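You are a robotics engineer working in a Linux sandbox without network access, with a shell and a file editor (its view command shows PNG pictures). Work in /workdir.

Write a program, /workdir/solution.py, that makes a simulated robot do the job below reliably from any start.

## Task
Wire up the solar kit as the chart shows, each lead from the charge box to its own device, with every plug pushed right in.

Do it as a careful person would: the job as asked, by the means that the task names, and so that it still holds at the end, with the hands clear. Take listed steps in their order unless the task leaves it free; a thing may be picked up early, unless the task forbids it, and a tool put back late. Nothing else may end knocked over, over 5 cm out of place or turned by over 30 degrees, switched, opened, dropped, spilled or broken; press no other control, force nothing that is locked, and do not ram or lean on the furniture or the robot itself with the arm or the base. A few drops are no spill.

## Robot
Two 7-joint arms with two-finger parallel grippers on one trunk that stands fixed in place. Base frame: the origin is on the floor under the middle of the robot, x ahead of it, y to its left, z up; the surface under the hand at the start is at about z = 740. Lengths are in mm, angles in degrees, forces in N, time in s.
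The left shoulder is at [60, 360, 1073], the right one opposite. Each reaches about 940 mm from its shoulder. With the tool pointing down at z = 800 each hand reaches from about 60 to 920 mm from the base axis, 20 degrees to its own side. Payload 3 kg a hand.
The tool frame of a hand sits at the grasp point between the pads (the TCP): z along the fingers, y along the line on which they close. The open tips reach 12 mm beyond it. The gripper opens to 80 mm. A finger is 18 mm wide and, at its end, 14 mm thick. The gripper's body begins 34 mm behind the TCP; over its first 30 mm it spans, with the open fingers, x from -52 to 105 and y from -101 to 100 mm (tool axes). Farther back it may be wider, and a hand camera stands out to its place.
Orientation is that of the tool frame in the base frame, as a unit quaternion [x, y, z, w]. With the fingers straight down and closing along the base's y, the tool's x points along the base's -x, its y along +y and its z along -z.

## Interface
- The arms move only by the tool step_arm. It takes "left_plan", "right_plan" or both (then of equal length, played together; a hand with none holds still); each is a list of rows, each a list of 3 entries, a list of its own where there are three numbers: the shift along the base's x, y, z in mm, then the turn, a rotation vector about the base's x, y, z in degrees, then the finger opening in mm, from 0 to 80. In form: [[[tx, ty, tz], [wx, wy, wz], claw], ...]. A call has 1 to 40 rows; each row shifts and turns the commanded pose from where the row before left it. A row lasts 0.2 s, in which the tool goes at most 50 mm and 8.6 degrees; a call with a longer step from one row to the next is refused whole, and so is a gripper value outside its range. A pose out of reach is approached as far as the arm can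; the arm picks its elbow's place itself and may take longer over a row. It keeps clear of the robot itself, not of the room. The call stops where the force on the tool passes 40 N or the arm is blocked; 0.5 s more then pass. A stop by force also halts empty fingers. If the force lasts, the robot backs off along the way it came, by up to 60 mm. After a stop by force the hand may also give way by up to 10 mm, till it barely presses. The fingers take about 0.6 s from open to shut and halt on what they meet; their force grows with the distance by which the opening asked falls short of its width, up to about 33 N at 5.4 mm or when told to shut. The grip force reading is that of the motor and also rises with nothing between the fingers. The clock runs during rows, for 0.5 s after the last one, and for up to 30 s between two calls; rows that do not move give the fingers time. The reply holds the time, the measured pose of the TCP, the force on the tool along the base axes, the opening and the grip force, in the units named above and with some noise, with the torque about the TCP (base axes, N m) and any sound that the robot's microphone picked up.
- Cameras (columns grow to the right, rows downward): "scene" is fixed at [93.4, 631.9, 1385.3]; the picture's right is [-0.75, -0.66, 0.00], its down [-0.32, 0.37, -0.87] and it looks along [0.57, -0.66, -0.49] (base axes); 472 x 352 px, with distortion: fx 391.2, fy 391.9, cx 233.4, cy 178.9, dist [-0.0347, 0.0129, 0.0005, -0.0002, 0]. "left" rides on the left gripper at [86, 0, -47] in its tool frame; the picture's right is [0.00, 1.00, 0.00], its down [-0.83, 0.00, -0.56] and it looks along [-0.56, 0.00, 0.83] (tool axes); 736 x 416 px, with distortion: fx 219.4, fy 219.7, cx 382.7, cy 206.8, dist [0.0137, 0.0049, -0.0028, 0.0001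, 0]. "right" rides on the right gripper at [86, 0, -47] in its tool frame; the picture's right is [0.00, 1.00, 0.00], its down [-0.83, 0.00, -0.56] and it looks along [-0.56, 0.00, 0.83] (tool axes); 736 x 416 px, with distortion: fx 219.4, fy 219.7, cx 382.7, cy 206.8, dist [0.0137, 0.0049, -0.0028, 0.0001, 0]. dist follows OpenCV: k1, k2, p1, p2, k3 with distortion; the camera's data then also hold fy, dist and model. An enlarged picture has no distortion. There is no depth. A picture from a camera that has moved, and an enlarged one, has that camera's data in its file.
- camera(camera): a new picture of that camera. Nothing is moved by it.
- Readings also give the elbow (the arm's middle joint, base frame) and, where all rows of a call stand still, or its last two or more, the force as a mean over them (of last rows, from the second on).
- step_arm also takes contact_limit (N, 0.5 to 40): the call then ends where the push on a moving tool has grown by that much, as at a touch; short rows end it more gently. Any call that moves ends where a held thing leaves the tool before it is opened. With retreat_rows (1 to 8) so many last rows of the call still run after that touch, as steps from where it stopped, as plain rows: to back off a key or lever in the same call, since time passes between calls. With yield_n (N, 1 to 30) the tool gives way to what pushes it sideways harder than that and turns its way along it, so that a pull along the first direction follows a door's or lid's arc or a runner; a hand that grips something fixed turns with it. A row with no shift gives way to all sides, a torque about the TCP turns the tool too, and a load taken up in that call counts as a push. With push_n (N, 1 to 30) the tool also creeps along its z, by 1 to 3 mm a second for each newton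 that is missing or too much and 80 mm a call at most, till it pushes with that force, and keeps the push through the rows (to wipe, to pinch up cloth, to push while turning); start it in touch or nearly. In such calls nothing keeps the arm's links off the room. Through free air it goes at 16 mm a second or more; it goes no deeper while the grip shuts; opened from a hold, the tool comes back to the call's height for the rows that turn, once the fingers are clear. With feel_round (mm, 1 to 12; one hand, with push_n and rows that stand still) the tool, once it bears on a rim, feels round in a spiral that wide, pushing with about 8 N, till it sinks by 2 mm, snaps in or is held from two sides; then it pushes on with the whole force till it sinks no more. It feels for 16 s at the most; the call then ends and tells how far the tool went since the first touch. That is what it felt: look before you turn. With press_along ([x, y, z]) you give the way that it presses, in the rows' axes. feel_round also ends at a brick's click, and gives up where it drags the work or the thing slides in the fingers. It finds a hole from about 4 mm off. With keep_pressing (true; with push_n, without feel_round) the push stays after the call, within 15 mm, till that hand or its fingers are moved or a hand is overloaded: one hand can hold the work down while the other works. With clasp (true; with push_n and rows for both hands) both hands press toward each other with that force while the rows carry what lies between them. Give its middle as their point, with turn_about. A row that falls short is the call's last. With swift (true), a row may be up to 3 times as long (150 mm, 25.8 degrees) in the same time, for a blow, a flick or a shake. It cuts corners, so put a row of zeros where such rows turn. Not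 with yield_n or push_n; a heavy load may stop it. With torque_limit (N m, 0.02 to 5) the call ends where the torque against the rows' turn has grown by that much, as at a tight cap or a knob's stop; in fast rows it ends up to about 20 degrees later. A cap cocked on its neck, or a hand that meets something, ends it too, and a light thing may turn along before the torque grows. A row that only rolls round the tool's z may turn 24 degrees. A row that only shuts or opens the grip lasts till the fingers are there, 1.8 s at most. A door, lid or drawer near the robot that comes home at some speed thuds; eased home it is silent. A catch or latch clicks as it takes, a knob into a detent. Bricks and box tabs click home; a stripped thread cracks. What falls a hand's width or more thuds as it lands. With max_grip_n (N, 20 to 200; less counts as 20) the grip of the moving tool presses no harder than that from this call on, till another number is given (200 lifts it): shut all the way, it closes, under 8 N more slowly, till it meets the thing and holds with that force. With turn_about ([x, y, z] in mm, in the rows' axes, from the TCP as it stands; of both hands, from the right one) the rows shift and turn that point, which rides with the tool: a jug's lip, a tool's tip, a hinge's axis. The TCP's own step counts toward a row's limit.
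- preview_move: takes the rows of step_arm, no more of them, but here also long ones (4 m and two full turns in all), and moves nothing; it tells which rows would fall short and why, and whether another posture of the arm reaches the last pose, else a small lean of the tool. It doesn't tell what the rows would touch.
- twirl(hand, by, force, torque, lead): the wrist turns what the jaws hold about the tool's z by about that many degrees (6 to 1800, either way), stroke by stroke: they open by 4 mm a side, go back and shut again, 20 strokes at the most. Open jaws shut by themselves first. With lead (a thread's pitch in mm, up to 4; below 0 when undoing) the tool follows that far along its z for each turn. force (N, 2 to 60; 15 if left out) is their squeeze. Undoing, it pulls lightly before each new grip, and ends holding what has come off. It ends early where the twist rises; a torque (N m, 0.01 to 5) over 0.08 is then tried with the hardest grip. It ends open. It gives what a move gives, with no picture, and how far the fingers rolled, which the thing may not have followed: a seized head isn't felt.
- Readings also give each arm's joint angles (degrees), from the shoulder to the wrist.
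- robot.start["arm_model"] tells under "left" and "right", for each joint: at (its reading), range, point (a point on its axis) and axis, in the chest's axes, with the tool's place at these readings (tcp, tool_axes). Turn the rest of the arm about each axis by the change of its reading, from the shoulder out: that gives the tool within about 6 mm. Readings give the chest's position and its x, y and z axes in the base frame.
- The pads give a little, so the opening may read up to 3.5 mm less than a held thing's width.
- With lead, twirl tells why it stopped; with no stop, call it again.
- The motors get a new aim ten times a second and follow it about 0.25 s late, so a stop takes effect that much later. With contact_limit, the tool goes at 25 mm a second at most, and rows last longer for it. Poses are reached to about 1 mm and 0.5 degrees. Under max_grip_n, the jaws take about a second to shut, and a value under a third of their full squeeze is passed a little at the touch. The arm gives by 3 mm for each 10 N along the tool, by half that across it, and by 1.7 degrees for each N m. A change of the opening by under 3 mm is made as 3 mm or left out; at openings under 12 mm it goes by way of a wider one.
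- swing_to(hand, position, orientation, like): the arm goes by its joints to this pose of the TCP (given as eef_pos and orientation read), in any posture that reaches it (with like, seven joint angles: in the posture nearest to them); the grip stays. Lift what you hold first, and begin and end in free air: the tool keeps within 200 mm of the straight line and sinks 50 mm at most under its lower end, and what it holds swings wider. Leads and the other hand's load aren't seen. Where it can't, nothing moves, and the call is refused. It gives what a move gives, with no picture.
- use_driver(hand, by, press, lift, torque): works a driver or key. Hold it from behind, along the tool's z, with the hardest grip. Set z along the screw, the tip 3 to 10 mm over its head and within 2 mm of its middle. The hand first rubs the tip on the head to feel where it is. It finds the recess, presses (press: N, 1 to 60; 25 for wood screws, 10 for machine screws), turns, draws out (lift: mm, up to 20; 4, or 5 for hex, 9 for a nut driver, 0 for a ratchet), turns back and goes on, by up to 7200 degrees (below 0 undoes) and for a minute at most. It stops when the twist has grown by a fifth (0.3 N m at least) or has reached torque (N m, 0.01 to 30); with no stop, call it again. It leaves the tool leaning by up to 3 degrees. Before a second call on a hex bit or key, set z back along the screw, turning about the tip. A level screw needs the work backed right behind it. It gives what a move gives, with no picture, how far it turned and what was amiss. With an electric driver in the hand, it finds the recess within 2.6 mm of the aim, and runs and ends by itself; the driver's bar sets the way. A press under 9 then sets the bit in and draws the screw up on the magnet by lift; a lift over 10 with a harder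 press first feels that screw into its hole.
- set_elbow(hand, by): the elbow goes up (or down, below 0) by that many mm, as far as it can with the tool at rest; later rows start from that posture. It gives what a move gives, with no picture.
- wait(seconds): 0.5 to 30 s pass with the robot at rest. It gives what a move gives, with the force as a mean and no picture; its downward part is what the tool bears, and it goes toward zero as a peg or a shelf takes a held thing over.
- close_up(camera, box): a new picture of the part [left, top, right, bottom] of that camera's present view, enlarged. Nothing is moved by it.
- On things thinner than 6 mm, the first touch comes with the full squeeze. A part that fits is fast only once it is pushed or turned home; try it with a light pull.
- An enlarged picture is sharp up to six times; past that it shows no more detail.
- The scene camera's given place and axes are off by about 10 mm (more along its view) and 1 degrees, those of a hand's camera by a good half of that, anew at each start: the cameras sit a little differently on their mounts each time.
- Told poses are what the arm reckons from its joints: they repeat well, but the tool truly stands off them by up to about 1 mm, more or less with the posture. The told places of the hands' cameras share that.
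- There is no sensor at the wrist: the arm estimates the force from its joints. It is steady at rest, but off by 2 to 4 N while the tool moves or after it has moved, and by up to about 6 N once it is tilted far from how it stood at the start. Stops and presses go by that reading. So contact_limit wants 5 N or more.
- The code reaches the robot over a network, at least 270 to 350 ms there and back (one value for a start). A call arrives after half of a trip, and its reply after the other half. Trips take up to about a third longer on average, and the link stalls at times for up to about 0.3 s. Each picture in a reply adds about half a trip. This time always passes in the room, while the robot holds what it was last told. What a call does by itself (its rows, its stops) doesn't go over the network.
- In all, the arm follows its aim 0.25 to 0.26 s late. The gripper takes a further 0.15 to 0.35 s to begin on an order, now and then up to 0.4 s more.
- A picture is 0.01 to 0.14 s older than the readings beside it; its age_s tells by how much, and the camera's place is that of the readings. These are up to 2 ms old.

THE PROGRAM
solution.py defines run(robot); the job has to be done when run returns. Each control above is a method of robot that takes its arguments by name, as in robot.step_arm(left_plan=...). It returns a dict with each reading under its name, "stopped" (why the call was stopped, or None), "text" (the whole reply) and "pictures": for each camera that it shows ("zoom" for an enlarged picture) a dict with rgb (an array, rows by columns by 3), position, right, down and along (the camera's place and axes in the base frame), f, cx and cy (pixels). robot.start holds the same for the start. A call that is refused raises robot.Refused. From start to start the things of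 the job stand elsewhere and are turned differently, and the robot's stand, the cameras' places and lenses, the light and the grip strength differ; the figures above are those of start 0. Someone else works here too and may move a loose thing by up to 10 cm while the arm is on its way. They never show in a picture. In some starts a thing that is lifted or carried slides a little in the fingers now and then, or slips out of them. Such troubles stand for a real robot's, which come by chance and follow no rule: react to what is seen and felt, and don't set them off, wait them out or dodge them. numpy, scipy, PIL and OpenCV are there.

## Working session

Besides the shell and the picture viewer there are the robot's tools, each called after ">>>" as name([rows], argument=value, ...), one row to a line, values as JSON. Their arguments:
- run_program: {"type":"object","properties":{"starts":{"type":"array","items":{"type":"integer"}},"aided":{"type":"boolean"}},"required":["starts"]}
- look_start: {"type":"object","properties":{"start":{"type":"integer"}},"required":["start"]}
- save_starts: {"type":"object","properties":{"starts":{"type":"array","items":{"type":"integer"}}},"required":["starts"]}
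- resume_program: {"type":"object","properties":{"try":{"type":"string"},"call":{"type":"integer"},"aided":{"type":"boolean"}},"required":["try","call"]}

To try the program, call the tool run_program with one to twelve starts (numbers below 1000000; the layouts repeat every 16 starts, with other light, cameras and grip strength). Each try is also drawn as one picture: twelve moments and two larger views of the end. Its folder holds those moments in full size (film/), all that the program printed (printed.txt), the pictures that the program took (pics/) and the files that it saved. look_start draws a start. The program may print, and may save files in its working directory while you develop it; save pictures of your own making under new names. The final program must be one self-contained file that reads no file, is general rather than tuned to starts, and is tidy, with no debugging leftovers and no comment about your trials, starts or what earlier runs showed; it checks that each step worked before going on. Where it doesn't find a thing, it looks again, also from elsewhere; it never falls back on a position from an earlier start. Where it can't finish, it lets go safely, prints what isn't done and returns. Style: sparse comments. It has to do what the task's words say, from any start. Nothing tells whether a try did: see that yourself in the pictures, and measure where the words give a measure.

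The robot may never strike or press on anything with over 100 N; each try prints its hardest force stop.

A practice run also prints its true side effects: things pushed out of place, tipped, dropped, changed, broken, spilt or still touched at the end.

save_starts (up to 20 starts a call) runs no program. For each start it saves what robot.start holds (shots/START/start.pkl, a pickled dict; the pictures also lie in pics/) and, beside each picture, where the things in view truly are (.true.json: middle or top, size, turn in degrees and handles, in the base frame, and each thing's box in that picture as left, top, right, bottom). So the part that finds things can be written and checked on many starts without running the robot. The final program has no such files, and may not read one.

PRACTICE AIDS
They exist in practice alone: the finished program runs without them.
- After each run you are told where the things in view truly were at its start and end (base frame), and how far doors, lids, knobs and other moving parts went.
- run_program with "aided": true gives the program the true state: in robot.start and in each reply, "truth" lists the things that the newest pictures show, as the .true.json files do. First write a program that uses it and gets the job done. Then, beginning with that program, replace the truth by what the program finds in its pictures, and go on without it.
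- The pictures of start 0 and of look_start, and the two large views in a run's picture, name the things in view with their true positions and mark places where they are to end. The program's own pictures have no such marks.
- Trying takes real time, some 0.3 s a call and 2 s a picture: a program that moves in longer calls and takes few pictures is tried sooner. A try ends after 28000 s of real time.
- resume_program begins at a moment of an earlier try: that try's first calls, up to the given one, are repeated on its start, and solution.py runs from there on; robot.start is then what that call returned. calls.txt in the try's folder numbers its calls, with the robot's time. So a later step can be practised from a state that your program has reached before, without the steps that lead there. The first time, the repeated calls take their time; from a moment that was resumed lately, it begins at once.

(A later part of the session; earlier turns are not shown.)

>>> run_program(starts=[176,178,180,181,182,183,184,185,186,187,189,190])

```text
start 176: the program ran to its end; ended at 1292 s after 477 calls; force stops 0; side effects: none; picture: runs/034_start176/film.png
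truly, at the start (base frame, mm): yellow lead middle [502.0, -186.0, 743.0]; yellow plug middle [529.0, -32.0, 747.0], turned -17.0 degrees; yellow plug middle [561.0, -42.0, 747.0], turned -19.0 degrees; red lead middle [657.0, 281.0, 743.0]; red plug middle [695.0, 131.0, 747.0], turned -164.0 degrees; red plug middle [727.0, 141.0, 747.0], turned -160.0 degrees; white lead middle [715.0, -141.0, 742.0]; white plug middle [695.0, 4.0, 747.0], turned 20.0 degrees; white plug middle [727.0, 16.0, 747.0], turned 20.0 degrees; green lead middle [492.0, 214.0, 743.0]; green plug middle [488.0, 58.0, 747.0], turned -175.0 degrees; green plug middle [522.0, 61.0, 747.0], turned -175.0 degrees; black lead middle [686.0, 349.0, 744.0]; black plug middle [614.0, 210.0, 746.0], turned 159.0 degrees; black plug middle [645.0, 200.0, 746.0], turned 162.0 degrees; blue lead middle [507.0, -79.0, 742.0]
truly, at the end (base frame, mm): yellow lead middle [636.0, 308.0, 759.0]; yellow plug middle [755.0, 480.0, 792.0], turned -90.0 degrees; yellow plug middle [754.0, 130.0, 791.0], turned -90.0 degrees; red lead middle [613.0, 275.0, 758.0]; red plug middle [755.0, 170.0, 792.0], turned -90.0 degrees; red plug middle [755.0, 375.0, 792.0], turned -90.0 degrees; white lead middle [616.0, 208.0, 757.0]; white plug middle [754.0, 270.0, 791.0], turned -90.0 degrees; white plug middle [754.0, 90.0, 791.0], turned -90.0 degrees; green lead middle [611.0, -50.0, 758.0]; green plug middle [755.0, -125.0, 792.0], turned -90.0 degrees; green plug middle [755.0, 50.0, 792.0], turned -90.0 degrees; black lead middle [631.0, -144.0, 756.0]; black plug middle [754.0, -30.0, 791.0], turned -90.0 degrees; black plug middle [754.0, -235.0, 791.0], turned -89.0 degrees; blue lead middle [650.0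, -178.0, 760.0]
could not draw out the white lead this time: the left hand was held up on its way
all six leads are plugged in

start 178: the program ran to its end; ended at 1202 s after 454 calls; force stops 0; side effects: none; picture: runs/034_start178/film.png
truly, at the start (base frame, mm): yellow lead middle [627.0, -221.0, 745.0]; yellow plug middle [526.0, -100.0, 747.0], turned 30.0 degrees; yellow plug middle [557.0, -85.0, 747.0], turned 28.0 degrees; red lead middle [655.0, 178.0, 743.0]; red plug middle [630.0, 30.0, 747.0], turned -175.0 degrees; red plug middle [665.0, 19.0, 747.0], turned -179.0 degrees; white lead middle [677.0, -185.0, 745.0]; white plug middle [701.0, -32.0, 747.0], turned -15.0 degrees; white plug middle [734.0, -40.0, 747.0], turned -18.0 degrees; green lead middle [545.0, 313.0, 743.0]; green plug middle [514.0, 157.0, 747.0], turned 172.0 degrees; green plug middle [550.0, 162.0, 747.0], turned -179.0 degrees; black lead middle [613.0, 285.0, 742.0]; black plug middle [606.0, 122.0, 746.0], turned -173.0 degrees; black plug middle [656.0, 144.0, 746.0], turned 174.0 degrees; blue lead middle [627.0, -225.0, 744.0]
truly, at the end (base frame, mm): yellow lead middle [635.0, 253.0, 762.0]; yellow plug middle [755.0, 430.0, 792.0], turned -90.0 degrees; yellow plug middle [755.0, 80.0, 792.0], turned -90.0 degrees; red lead middle [612.0, 215.0, 759.0]; red plug middle [755.0, 120.0, 792.0], turned -90.0 degrees; red plug middle [755.0, 325.0, 792.0], turned -90.0 degrees; white lead middle [619.0, 118.0, 767.0]; white plug middle [755.0, 40.0, 792.0], turned -155.0 degrees; white plug middle [755.0, 220.0, 792.0], turned -90.0 degrees; green lead middle [611.0, -103.0, 759.0]; green plug middle [755.0, -175.0, 792.0],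 turned -90.0 degrees; green plug middle [755.0, 0.0, 792.0], turned -90.0 degrees; black lead middle [612.0, -187.0, 759.0]; black plug middle [754.0, -285.0, 792.0], turned -90.0 degrees; black plug middle [754.0, -80.0, 792.0], turned -90.0 degrees; blue lead middle [661.0, -222.0, 760.0]
all six leads are plugged in

start 180: the program ran to its end; ended at 1451 s after 543 calls; force stops 0; side effects: none; picture: runs/034_start180/film.png
truly, at the start (base frame, mm): yellow lead middle [481.0, -238.0, 743.0]; yellow plug middle [524.0, -88.0, 747.0], turned -22.0 degrees; yellow plug middle [555.0, -101.0, 747.0], turned -22.0 degrees; red lead middle [717.0, 187.0, 743.0]; red plug middle [681.0, 35.0, 747.0], turned 173.0 degrees; red plug middle [715.0, 31.0, 747.0], turned 173.0 degrees; white lead middle [668.0, -262.0, 743.0]; white plug middle [678.0, -112.0, 747.0], turned 2.0 degrees; white plug middle [712.0, -110.0, 747.0], turned -13.0 degrees; green lead middle [487.0, 230.0, 743.0]; green plug middle [490.0, 74.0, 747.0], turned -173.0 degrees; green plug middle [523.0, 78.0, 747.0], turned -173.0 degrees; black lead middle [591.0, 183.0, 742.0]; black plug middle [602.0, 28.0, 746.0], turned -170.0 degrees; black plug middle [636.0, 34.0, 746.0], turned -170.0 degrees; blue lead middle [622.0, -226.0, 743.0]
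truly, at the end (base frame, mm): yellow lead middle [646.0, 255.0, 758.0]; yellow plug middle [755.0, 80.0, 793.0], turned -90.0 degrees; yellow plug middle [755.0, 430.0, 792.0], turned -90.0 degrees; red lead middle [616.0, 217.0, 755.0]; red plug middle [755.0, 120.0, 792.0], turned -90.0 degrees; red plug middle [755.0, 325.0, 792.0], turned -90.0 degrees; white lead middle [634.0, 159.0, 758.0]; white plug middle [755.0, 40.0, 792.0], turned -90.0 degrees; white plug middle [755.0, 220.0, 792.0], turned -90.0 degrees; green lead middle [611.0, -100.0, 759.0]; green plug middle [755.0, -175.0, 792.0], turned -90.0 degrees; green plug middle [755.0, 0.0, 792.0], turned -90.0 degrees; black lead middle [613.0, -188.0, 757.0]; black plug middle [754.0, -285.0, 792.0], turned -90.0 degrees; black plug middle [754.0, -80.0, 792.0], turned -90.0 degrees; blue lead middle [654.0, -224.0, 757.0]
all six leads are plugged in

start 181: the program ran to its end; ended at 1268 s after 480 calls; force stops 0; side effects: none; picture: runs/034_start181/film.png
truly, at the start (base frame, mm): yellow lead middle [545.0, -424.0, 743.0]; yellow plug middle [548.0, -268.0, 747.0], turned -7.0 degrees; yellow plug middle [582.0, -272.0, 747.0], turned -7.0 degrees; red lead middle [720.0, 98.0, 742.0]; red plug middle [691.0, -44.0, 747.0], turned 153.0 degrees; red plug middle [722.0, -59.0, 747.0], turned 153.0 degrees; white lead middle [648.0, -348.0, 743.0]; white plug middle [682.0, -197.0, 747.0], turned -19.0 degrees; white plug middle [714.0, -208.0, 747.0], turned -19.0 degrees; green lead middle [541.0, 150.0, 743.0]; green plug middle [513.0, -3.0, 747.0], turned 176.0 degrees; green plug middle [547.0, -6.0, 747.0], turned 176.0 degrees; black lead middle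 [611.0, 114.0, 742.0]; black plug middle [608.0, -42.0, 746.0], turned -175.0 degrees; black plug middle [642.0, -39.0, 746.0], turned -175.0 degrees; blue lead middle [505.0, -244.0, 742.0]
truly, at the end (base frame, mm): yellow lead middle [640.0, 150.0, 763.0]; yellow plug middle [755.0, -20.0, 792.0], turned -90.0 degrees; yellow plug middle [755.0, 330.0, 792.0], turned -90.0 degrees; red lead middle [616.0, 104.0, 758.0]; red plug middle [755.0, 20.0, 792.0], turned -90.0 degrees; red plug middle [755.0, 225.0, 792.0], turned -90.0 degrees; white lead middle [616.0, 18.0, 769.0]; white plug middle [755.0, -60.0, 792.0], turned -143.0 degrees; white plug middle [755.0, 120.0, 792.0], turned -90.0 degrees; green lead middle [610.0, -200.0, 759.0]; green plug middle [755.0, -275.0, 792.0], turned -90.0 degrees; green plug middle [755.0, -100.0, 792.0], turned -90.0 degrees; black lead middle [614.0, -291.0, 755.0]; black plug middle [754.0, -385.0, 792.0], turned -90.0 degrees; black plug middle [754.0, -180.0, 791.0], turned -89.0 degrees; blue lead middle [638.0, -323.0, 762.0]
all six leads are plugged in

start 182: the program ran to its end; ended at 1325 s after 500 calls; force stops 0; side effects: none; picture: runs/034_start182/film.png
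truly, at the start (base frame, mm): yellow lead middle [505.0, -307.0, 743.0]; yellow plug middle [541.0, -156.0, 747.0], turned -20.0 degrees; yellow plug middle [573.0, -168.0, 747.0], turned -20.0 degrees; red lead middle [654.0, 269.0, 743.0]; red plug middle [679.0, 117.0, 747.0], turned -167.0 degrees; red plug middle [713.0, 123.0, 747.0], turned -167.0 degrees; white lead middle [699.0, -264.0, 743.0]; white plug middle [661.0, -113.0, 747.0], turned 8.0 degrees; white plug middle [695.0, -109.0, 747.0], turned 8.0 degrees; green lead middle [517.0, 275.0, 743.0]; green plug middle [524.0, 120.0, 747.0], turned -171.0 degrees; green plug middle [557.0, 125.0, 747.0], turned -171.0 degrees; black lead middle [600.0, 280.0, 743.0]; black plug middle [603.0, 124.0, 746.0], turned -175.0 degrees; black plug middle [636.0, 131.0, 746.0], turned -173.0 degrees; blue lead middle [635.0, -156.0, 742.0]
truly, at the end (base frame, mm): yellow lead middle [635.0, 259.0, 760.0]; yellow plug middle [755.0, 430.0, 792.0], turned -90.0 degrees; yellow plug middle [755.0, 80.0, 792.0], turned -90.0 degrees; red lead middle [630.0, 244.0, 763.0]; red plug middle [755.0, 120.0, 792.0], turned 90.0 degrees; red plug middle [755.0, 325.0, 792.0], turned 90.0 degrees; white lead middle [612.0, 141.0, 756.0]; white plug middle [755.0, 220.0, 792.0], turned -90.0 degrees; white plug middle [755.0, 40.0, 792.0], turned -90.0 degrees; green lead middle [610.0, -100.0, 759.0]; green plug middle [755.0, -175.0, 792.0], turned -90.0 degrees; green plug middle [755.0, 0.0, 792.0], turned -90.0 degrees; black lead middle [640.0, -207.0, 757.0]; black plug middle [754.0, -80.0, 791.0], turned -90.0 degrees; black plug middle [754.0, -286.0, 791.0], turned -89.0 degrees; blue lead middle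 [645.0, -207.0, 762.0]
all six leads are plugged in

start 183: the program ran to its end; ended at 1419 s after 552 calls; force stops 0; side effects: none; picture: runs/034_start183/film.png
truly, at the start (base frame, mm): yellow lead middle [567.0, -163.0, 743.0]; yellow plug middle [528.0, -12.0, 747.0], turned 8.0 degrees; yellow plug middle [562.0, -7.0, 747.0], turned 8.0 degrees; red lead middle [718.0, 324.0, 743.0]; red plug middle [700.0, 169.0, 747.0], turned 180.0 degrees; red plug middle [734.0, 169.0, 747.0], turned 180.0 degrees; white lead middle [680.0, -125.0, 742.0]; white plug middle [683.0, 33.0, 747.0], turned -23.0 degrees; white plug middle [714.0, 19.0, 747.0], turned -23.0 degrees; green lead middle [484.0, 382.0, 743.0]; green plug middle [548.0, 240.0, 747.0], turned -149.0 degrees; green plug middle [577.0, 258.0, 747.0], turned -149.0 degrees; black lead middle [600.0, 269.0, 742.0]; black plug middle [587.0, 117.0, 746.0], turned -144.0 degrees; black plug middle [614.0, 137.0, 746.0], turned -144.0 degrees; blue lead middle [641.0, -198.0, 742.0]
truly, at the end (base frame, mm): yellow lead middle [634.0, 302.0, 763.0]; yellow plug middle [755.0, 480.0, 792.0], turned -90.0 degrees; yellow plug middle [755.0, 130.0, 792.0], turned -90.0 degrees; red lead middle [617.0, 255.0, 756.0]; red plug middle [755.0, 170.0, 792.0], turned -90.0 degrees; red plug middle [755.0, 375.0, 792.0], turned -90.0 degrees; white lead middle [619.0, 174.0, 768.0]; white plug middle [755.0, 90.0, 792.0], turned -145.0 degrees; white plug middle [755.0, 270.0, 792.0], turned -90.0 degrees; green lead middle [624.0, -32.0, 763.0]; green plug middle [755.0, 50.0, 792.0], turned -66.0 degrees; green plug middle [755.0, -125.0, 792.0], turned -90.0 degrees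; black lead middle [623.0, -96.0, 762.0]; black plug middle [754.0, -30.0, 792.0], turned -90.0 degrees; black plug middle [754.0, -235.0, 792.0], turned -90.0 degrees; blue lead middle [639.0, -170.0, 762.0]
all six leads are plugged in

start 184: the program ran to its end; ended at 2385 s after 1026 calls; force stops 0; side effects: none; picture: runs/034_start184/film.png
truly, at the start (base frame, mm): yellow lead middle [571.0, -316.0, 743.0]; yellow plug middle [495.0, -180.0, 747.0], turned 23.0 degrees; yellow plug middle [526.0, -167.0, 747.0], turned 23.0 degrees; red lead middle [623.0, 208.0, 744.0]; red plug middle [640.0, 52.0, 748.0], turned -171.0 degrees; red plug middle [669.0, 61.0, 747.0], turned -168.0 degrees; white lead middle [673.0, -329.0, 743.0]; white plug middle [630.0, -182.0, 747.0], turned 14.0 degrees; white plug middle [663.0, -174.0, 747.0], turned 14.0 degrees; green lead middle [542.0, 68.0, 744.0]; green plug middle [435.0, -46.0, 747.0], turned 143.0 degrees; green plug middle [463.0, -66.0, 747.0], turned 143.0 degrees; black lead middle [640.0, 135.0, 743.0]; black plug middle [625.0, -20.0, 746.0], turned -180.0 degrees; black plug middle [659.0, -19.0, 746.0], turned -179.0 degrees; blue lead middle [638.0, -240.0, 742.0]
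truly, at the end (base frame, mm): yellow lead middle [587.0, 206.0, 758.0]; yellow plug middle [705.0, 380.0, 792.0], turned -90.0 degrees; yellow plug middle [705.0, 30.0, 792.0], turned -90.0 degrees; red lead middle [657.0, 105.0, 790.0]; red plug middle [704.0, 274.0, 792.0], turned -174.0 degrees; red plug middle [705.0, 70.0, 792.0], turned 17.0 degrees; white lead middle [626.0, -7.0, 765.0]; white plug middle [705.0, 169.0, 792.0], turned -89.0 degrees; white plug middle [704.0, -10.0, 792.0], turned -90.0 degrees; green lead middle [580.0, -166.0, 759.0]; green plug middle [705.0, -50.0, 792.0], turned -90.0 degrees; green plug middle [705.0, -225.0, 792.0], turned -90.0 degrees; black lead middle [645.0, -89.0, 772.0]; black plug middle [692.0, -166.0, 746.0], turned 166.0 degrees; black plug middle [704.0, -129.0, 792.0], turned -92.0 degrees; blue lead middle [596.0, -272.0, 755.0]
could not plug in the black lead this time: the left hand did not get the plug's tip
could not plug in the black lead this time: the left hand did not get the plug's tip
not done: black lead to the radio

start 185: the program ran to its end; ended at 1290 s after 507 calls; force stops 0; side effects: none; picture: runs/034_start185/film.png
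truly, at the start (base frame, mm): yellow lead middle [415.0, -226.0, 743.0]; yellow plug middle [455.0, -75.0, 747.0], turned -21.0 degrees; yellow plug middle [487.0, -88.0, 747.0], turned -21.0 degrees; red lead middle [652.0, 234.0, 743.0]; red plug middle [633.0, 80.0, 747.0], turned 179.0 degrees; red plug middle [667.0, 79.0, 747.0], turned 179.0 degrees; white lead middle [681.0, -272.0, 743.0]; white plug middle [647.0, -120.0, 747.0], turned 7.0 degrees; white plug middle [680.0, -116.0, 747.0], turned 7.0 degrees; green lead middle [450.0, 197.0, 743.0]; green plug middle [449.0, 40.0, 747.0], turned -174.0 degrees; green plug middle [483.0, 46.0, 747.0], turned -173.0 degrees; black lead middle [516.0, 209.0, 743.0]; black plug middle [560.0, 60.0, 746.0], turned -157.0 degrees; black plug middle [591.0, 73.0, 746.0], turned -156.0 degrees; blue lead middle [531.0, -160.0, 742.0]
truly, at the end (base frame, mm): yellow lead middle [587.0, 258.0, 760.0]; yellow plug middle [705.0, 80.0, 792.0], turned -90.0 degrees; red lead middle [563.0, 225.0, 758.0]; red plug middle [705.0, 120.0, 792.0], turned -90.0 degrees; red plug middle [705.0, 325.0, 792.0], turned -90.0 degrees; white lead middle [562.0, 139.0, 757.0]; white plug middle [705.0, 220.0, 791.0], turned -90.0 degrees; white plug middle [705.0, 40.0, 792.0], turned -90.0 degrees; green lead middle [561.0, -99.0, 758.0]; green plug middle [705.0, -175.0, 792.0], turned -90.0 degrees; green plug middle [705.0, 0.0, 792.0], turned -90.0 degrees; black lead middle [572.0, -207.0, 758.0]; black plug middle [704.0, -80.0, 791.0], turned -90.0 degrees; black plug middle [704.0, -285.0, 792.0], turned -90.0 degrees; blue lead middle [594.0, -221.0, 756.0]; blue plug middle [704.0, -40.0, 792.0], turned -90.0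 degrees
could not plug in the green lead this time: the right hand was held up on its way
all six leads are plugged in

start 186: the program ran to its end; ended at 1288 s after 481 calls; force stops 0; side effects: none; picture: runs/034_start186/film.png
truly, at the start (base frame, mm): yellow lead middle [556.0, -222.0, 743.0]; yellow plug middle [479.0, -86.0, 747.0], turned 23.0 degrees; yellow plug middle [511.0, -73.0, 747.0], turned 23.0 degrees; red lead middle [663.0, 280.0, 742.0]; red plug middle [654.0, 132.0, 747.0], turned 166.0 degrees; red plug middle [687.0, 124.0, 747.0], turned 166.0 degrees; white lead middle [665.0, -219.0, 743.0]; white plug middle [638.0, -66.0, 747.0], turned 3.0 degrees; white plug middle [672.0, -64.0, 747.0], turned 3.0 degrees; green lead middle [430.0, 190.0, 743.0]; green plug middle [458.0, 37.0, 747.0], turned -164.0 degrees; green plug middle [490.0, 46.0, 747.0], turned -164.0 degrees; black lead middle [560.0, 311.0, 742.0]; black plug middle [569.0, 156.0, 746.0], turned -170.0 degrees; black plug middle [603.0, 161.0, 746.0], turned -170.0 degrees; blue lead middle [597.0, -98.0, 742.0]
truly, at the end (base frame, mm): yellow lead middle [586.0, 308.0, 760.0]; yellow plug middle [705.0, 480.0, 792.0], turned -90.0 degrees; yellow plug middle [705.0, 130.0, 792.0], turned -90.0 degrees; red lead middle [565.0, 258.0, 757.0]; red plug middle [705.0, 170.0, 792.0], turned -90.0 degrees; red plug middle [705.0, 375.0, 792.0], turned -90.0 degrees; white lead middle [562.0, 190.0, 758.0]; white plug middle [705.0, 270.0, 792.0], turned -90.0 degrees; white plug middle [705.0, 90.0, 792.0], turned -90.0 degrees; green lead middle [560.0, -48.0, 759.0]; green plug middle [705.0, -125.0, 792.0], turned -90.0 degrees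; green plug middle [705.0, 50.0, 792.0], turned -90.0 degrees; black lead middle [564.0, -139.0, 755.0]; black plug middle [704.0, -235.0, 791.0], turned -90.0 degrees; black plug middle [704.0, -30.0, 792.0], turned -90.0 degrees; blue lead middle [600.0, -172.0, 762.0]
all six leads are plugged in

start 187: the program ran to its end; ended at 1244 s after 462 calls; force stops 0; side effects: none; picture: runs/034_start187/film.png
truly, at the start (base frame, mm): yellow lead middle [544.0, -189.0, 743.0]; yellow plug middle [525.0, -34.0, 747.0], turned 0.0 degrees; yellow plug middle [559.0, -34.0, 747.0], turned 0.0 degrees; red lead middle [707.0, 237.0, 743.0]; red plug middle [683.0, 83.0, 747.0], turned 177.0 degrees; red plug middle [717.0, 81.0, 747.0], turned 177.0 degrees; white lead middle [720.0, -246.0, 743.0]; white plug middle [698.0, -92.0, 747.0], turned 1.0 degrees; white plug middle [733.0, -90.0, 747.0], turned 2.0 degrees; green lead middle [602.0, 292.0, 744.0]; green plug middle [524.0, 156.0, 747.0], turned 161.0 degrees; green plug middle [556.0, 144.0, 747.0], turned 164.0 degrees; black lead middle [593.0, 299.0, 743.0]; black plug middle [617.0, 146.0, 746.0], turned -168.0 degrees; black plug middle [651.0, 155.0, 746.0], turned -168.0 degrees; blue lead middle [652.0, -93.0, 742.0]
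truly, at the end (base frame, mm): yellow lead middle [636.0, 258.0, 760.0]; yellow plug middle [755.0, 430.0, 792.0], turned -90.0 degrees; yellow plug middle [755.0, 80.0, 792.0], turned -90.0 degrees; red lead middle [614.0, 223.0, 756.0]; red plug middle [755.0, 120.0, 792.0], turned -90.0 degrees; red plug middle [755.0, 325.0, 792.0], turned -90.0 degrees; white lead middle [611.0, 141.0, 758.0]; white plug middle [754.0, 220.0, 791.0], turned -90.0 degrees; white plug middle [755.0, 40.0, 792.0], turned -90.0 degrees; green lead middle [610.0, -101.0, 759.0]; green plug middle [755.0, -175.0, 792.0], turned -90.0 degrees; green plug middle [755.0, 0.0, 792.0], turned -90.0 degrees; black lead middle [614.0, -190.0, 755.0]; black plug middle [754.0, -285.0, 791.0], turned -90.0 degrees; black plug middle [754.0, -80.0, 792.0], turned -90.0 degrees; blue lead middle [638.0, -221.0, 762.0]
all six leads are plugged in

start 189: the program ran to its end; ended at 1310 s after 496 calls; force stops 0; side effects: none; picture: runs/034_start189/film.png
truly, at the start (base frame, mm): yellow lead middle [512.0, -400.0, 743.0]; yellow plug middle [542.0, -247.0, 747.0], turned -18.0 degrees; yellow plug middle [575.0, -257.0, 747.0], turned -18.0 degrees; red lead middle [654.0, 200.0, 743.0]; red plug middle [685.0, 47.0, 747.0], turned -162.0 degrees; red plug middle [718.0, 58.0, 747.0], turned -162.0 degrees; white lead middle [663.0, -211.0, 743.0]; white plug middle [683.0, -57.0, 747.0], turned -14.0 degrees; white plug middle [716.0, -65.0, 747.0], turned -14.0 degrees; green lead middle [504.0, 128.0, 743.0]; green plug middle [509.0, -28.0, 747.0], turned -172.0 degrees; green plug middle [543.0, -23.0, 747.0], turned -172.0 degrees; black lead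 middle [598.0, 125.0, 742.0]; black plug middle [579.0, -30.0, 746.0], turned 179.0 degrees; black plug middle [613.0, -30.0, 746.0], turned 179.0 degrees; blue lead middle [601.0, -269.0, 743.0]
truly, at the end (base frame, mm): yellow lead middle [646.0, 150.0, 763.0]; yellow plug middle [755.0, -20.0, 792.0], turned -90.0 degrees; yellow plug middle [755.0, 330.0, 792.0], turned -90.0 degrees; red lead middle [614.0, 118.0, 756.0]; red plug middle [755.0, 20.0, 792.0], turned -90.0 degrees; red plug middle [755.0, 225.0, 792.0], turned -90.0 degrees; white lead middle [620.0, 17.0, 765.0]; white plug middle [755.0, -60.0, 792.0], turned -136.0 degrees; white plug middle [754.0, 120.0, 791.0], turned -90.0 degrees; green lead middle [610.0, -197.0, 759.0]; green plug middle [755.0, -275.0, 792.0], turned -90.0 degrees; green plug middle [755.0, -100.0, 792.0], turned -91.0 degrees; black lead middle [614.0, -290.0, 755.0]; black plug middle [754.0, -385.0, 792.0], turned -90.0 degrees; black plug middle [754.0, -180.0, 791.0], turned -90.0 degrees; blue lead middle [654.0, -334.0, 761.0]
could not lay out the red lead this time: the fingers did not get the red plug as they should
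all six leads are plugged in

start 190: the program ran to its end; ended at 1320 s after 507 calls; force stops 1, the hardest at 40 N; side effects: none; picture: runs/034_start190/film.png
truly, at the start (base frame, mm): yellow lead middle [578.0, -358.0, 743.0]; yellow plug middle [514.0, -215.0, 747.0], turned 17.0 degrees; yellow plug middle [546.0, -206.0, 747.0], turned 17.0 degrees; red lead middle [730.0, 123.0, 744.0]; red plug middle [698.0, -25.0, 747.0], turned 166.0 degrees; red plug middle [731.0, -34.0, 747.0], turned 166.0 degrees; white lead middle [692.0, -341.0, 743.0]; white plug middle [675.0, -186.0, 747.0], turned 0.0 degrees; white plug middle [709.0, -186.0, 747.0], turned 0.0 degrees; green lead middle [521.0, 26.0, 743.0]; green plug middle [532.0, -129.0, 747.0], turned -170.0 degrees; green plug middle [566.0, -123.0, 747.0], turned -170.0 degrees; black lead middle [682.0, 100.0, 742.0]; black plug middle [610.0, -38.0, 746.0], turned 158.0 degrees; black plug middle [641.0, -50.0, 746.0], turned 158.0 degrees; blue lead middle [542.0, -387.0, 743.0]
truly, at the end (base frame, mm): yellow lead middle [634.0, 101.0, 767.0]; yellow plug middle [755.0, 280.0, 792.0], turned -90.0 degrees; yellow plug middle [755.0, -70.0, 792.0], turned -90.0 degrees; red lead middle [612.0, 63.0, 759.0]; red plug middle [755.0, -30.0, 792.0], turned -90.0 degrees; red plug middle [755.0, 175.0, 792.0], turned -90.0 degrees; white lead middle [612.0, -23.0, 771.0]; white plug middle [755.0, -110.0, 792.0], turned -134.0 degrees; white plug middle [754.0, 70.0, 791.0], turned -90.0 degrees; green lead middle [610.0, -248.0, 758.0]; green plug middle [755.0, -325.0, 792.0], turned -90.0 degrees; green plug middle [755.0, -150.0, 791.0], turned -90.0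 degrees; black lead middle [619.0, -331.0, 756.0]; black plug middle [754.0, -435.0, 792.0], turned -90.0 degrees; black plug middle [754.0, -230.0, 791.0], turned -90.0 degrees; blue lead middle [650.0, -373.0, 760.0]
all six leads are plugged in
```

```bash
cd /workdir; ls runs/034_start184 runs/034_start184/film; ls runs/034_start184/pics | wc -l; ls runs/034_start184/pics | sort -n | grep zoom | grep png | tr '\n' ' ' | cut -c1-600; cat runs/034_start184/pics/$(ls runs/034_start184/pics | sort -n | grep zoom | grep json | sed -n 30p)
```

```text
runs/034_start184:
calls.txt
film
film.png
pics
printed.txt
solution.py

runs/034_start184/film:
00_0s.png
01_50s.png
02_100s.png
03_213s.png
04_344s.png
05_553s.png
06_775s.png
07_959s.png
08_1198s.png
09_1641s.png
10_2029s.png
11_2385s.png
526
004_zoom.png 006_zoom.png 009_zoom.png 011_zoom.png 014_zoom.png 016_zoom.png 018_zoom.png 021_zoom.png 023_zoom.png 026_zoom.png 028_zoom.png 032_zoom.png 035_zoom.png 037_zoom.png 040_zoom.png 042_zoom.png 045_zoom.png 047_zoom.png 049_zoom.png 053_zoom.png 055_zoom.png 058_zoom.png 060_zoom.png 063_zoom.png 065_zoom.png 087_zoom.png 090_zoom.png 092_zoom.png 113_zoom.png 116_zoom.png 118_zoom.png 137_zoom.png 139_zoom.png 141_zoom.png 160_zoom.png 162_zoom.png 164_zoom.png 183_zoom.png 185_zoom.png 187_zoom.png 189_zoom.png 191_zoom.png 193_zoom.png 196_zoom.png 198_zoom.png 200_zoom.png 20
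{"position": [447.0, 103.4, 1069.3], "right": [0.011, 0.9999, 0.0084], "down": [0.9304, -0.0133, 0.3663], "along": [0.3663, 0.0038, -0.9305], "f": 338.1, "cx": 540.9, "cy": 274.3, "age_s": 0.043}
```

View /workdir/runs/034_start184/film.png

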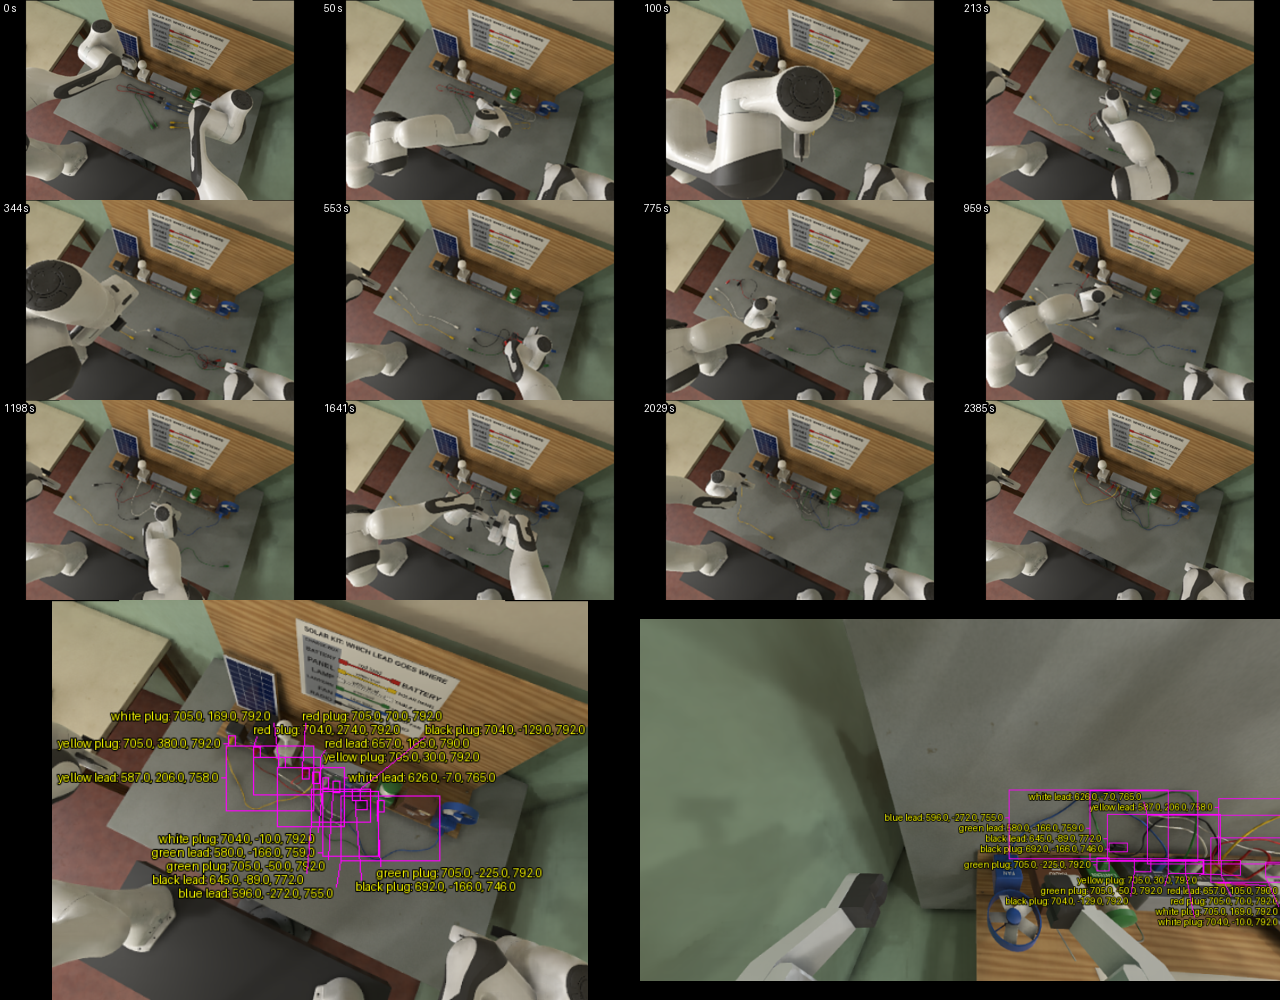

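```bash
cd /workdir && ls runs | tail -15 && cmp solution.py old/solution_034.py && wc -l solution.py src/*.py && ls runs/034_184 && ls runs/034_176/pics | sort -n | tail -20
```

```text
032_start152
032_start168
033_start138
034_start176
034_start178
034_start180
034_start181
034_start182
034_start183
034_start184
034_start185
034_start186
034_start187
034_start189
034_start190
  1402 solution.py
   243 src/a_core.py
   153 src/b_kit.py
   290 src/c_sight.py
   195 src/d_plan.py
   250 src/e_hands.py
   276 src/f_job.py
    15 src/m1.py
    20 src/r1.py
    45 src/x1.py
    30 src/x10.py
    65 src/x11.py
     9 src/x12.py
    50 src/x2.py
    20 src/x3.py
    54 src/x4.py
     9 src/x5.py
    32 src/x6.py
    29 src/x7.py
    20 src/x8.py
    18 src/x9.py
    46 src/z_dbg.py
  3271 totalls: cannot access 'runs/034_184': No such file or directory
```

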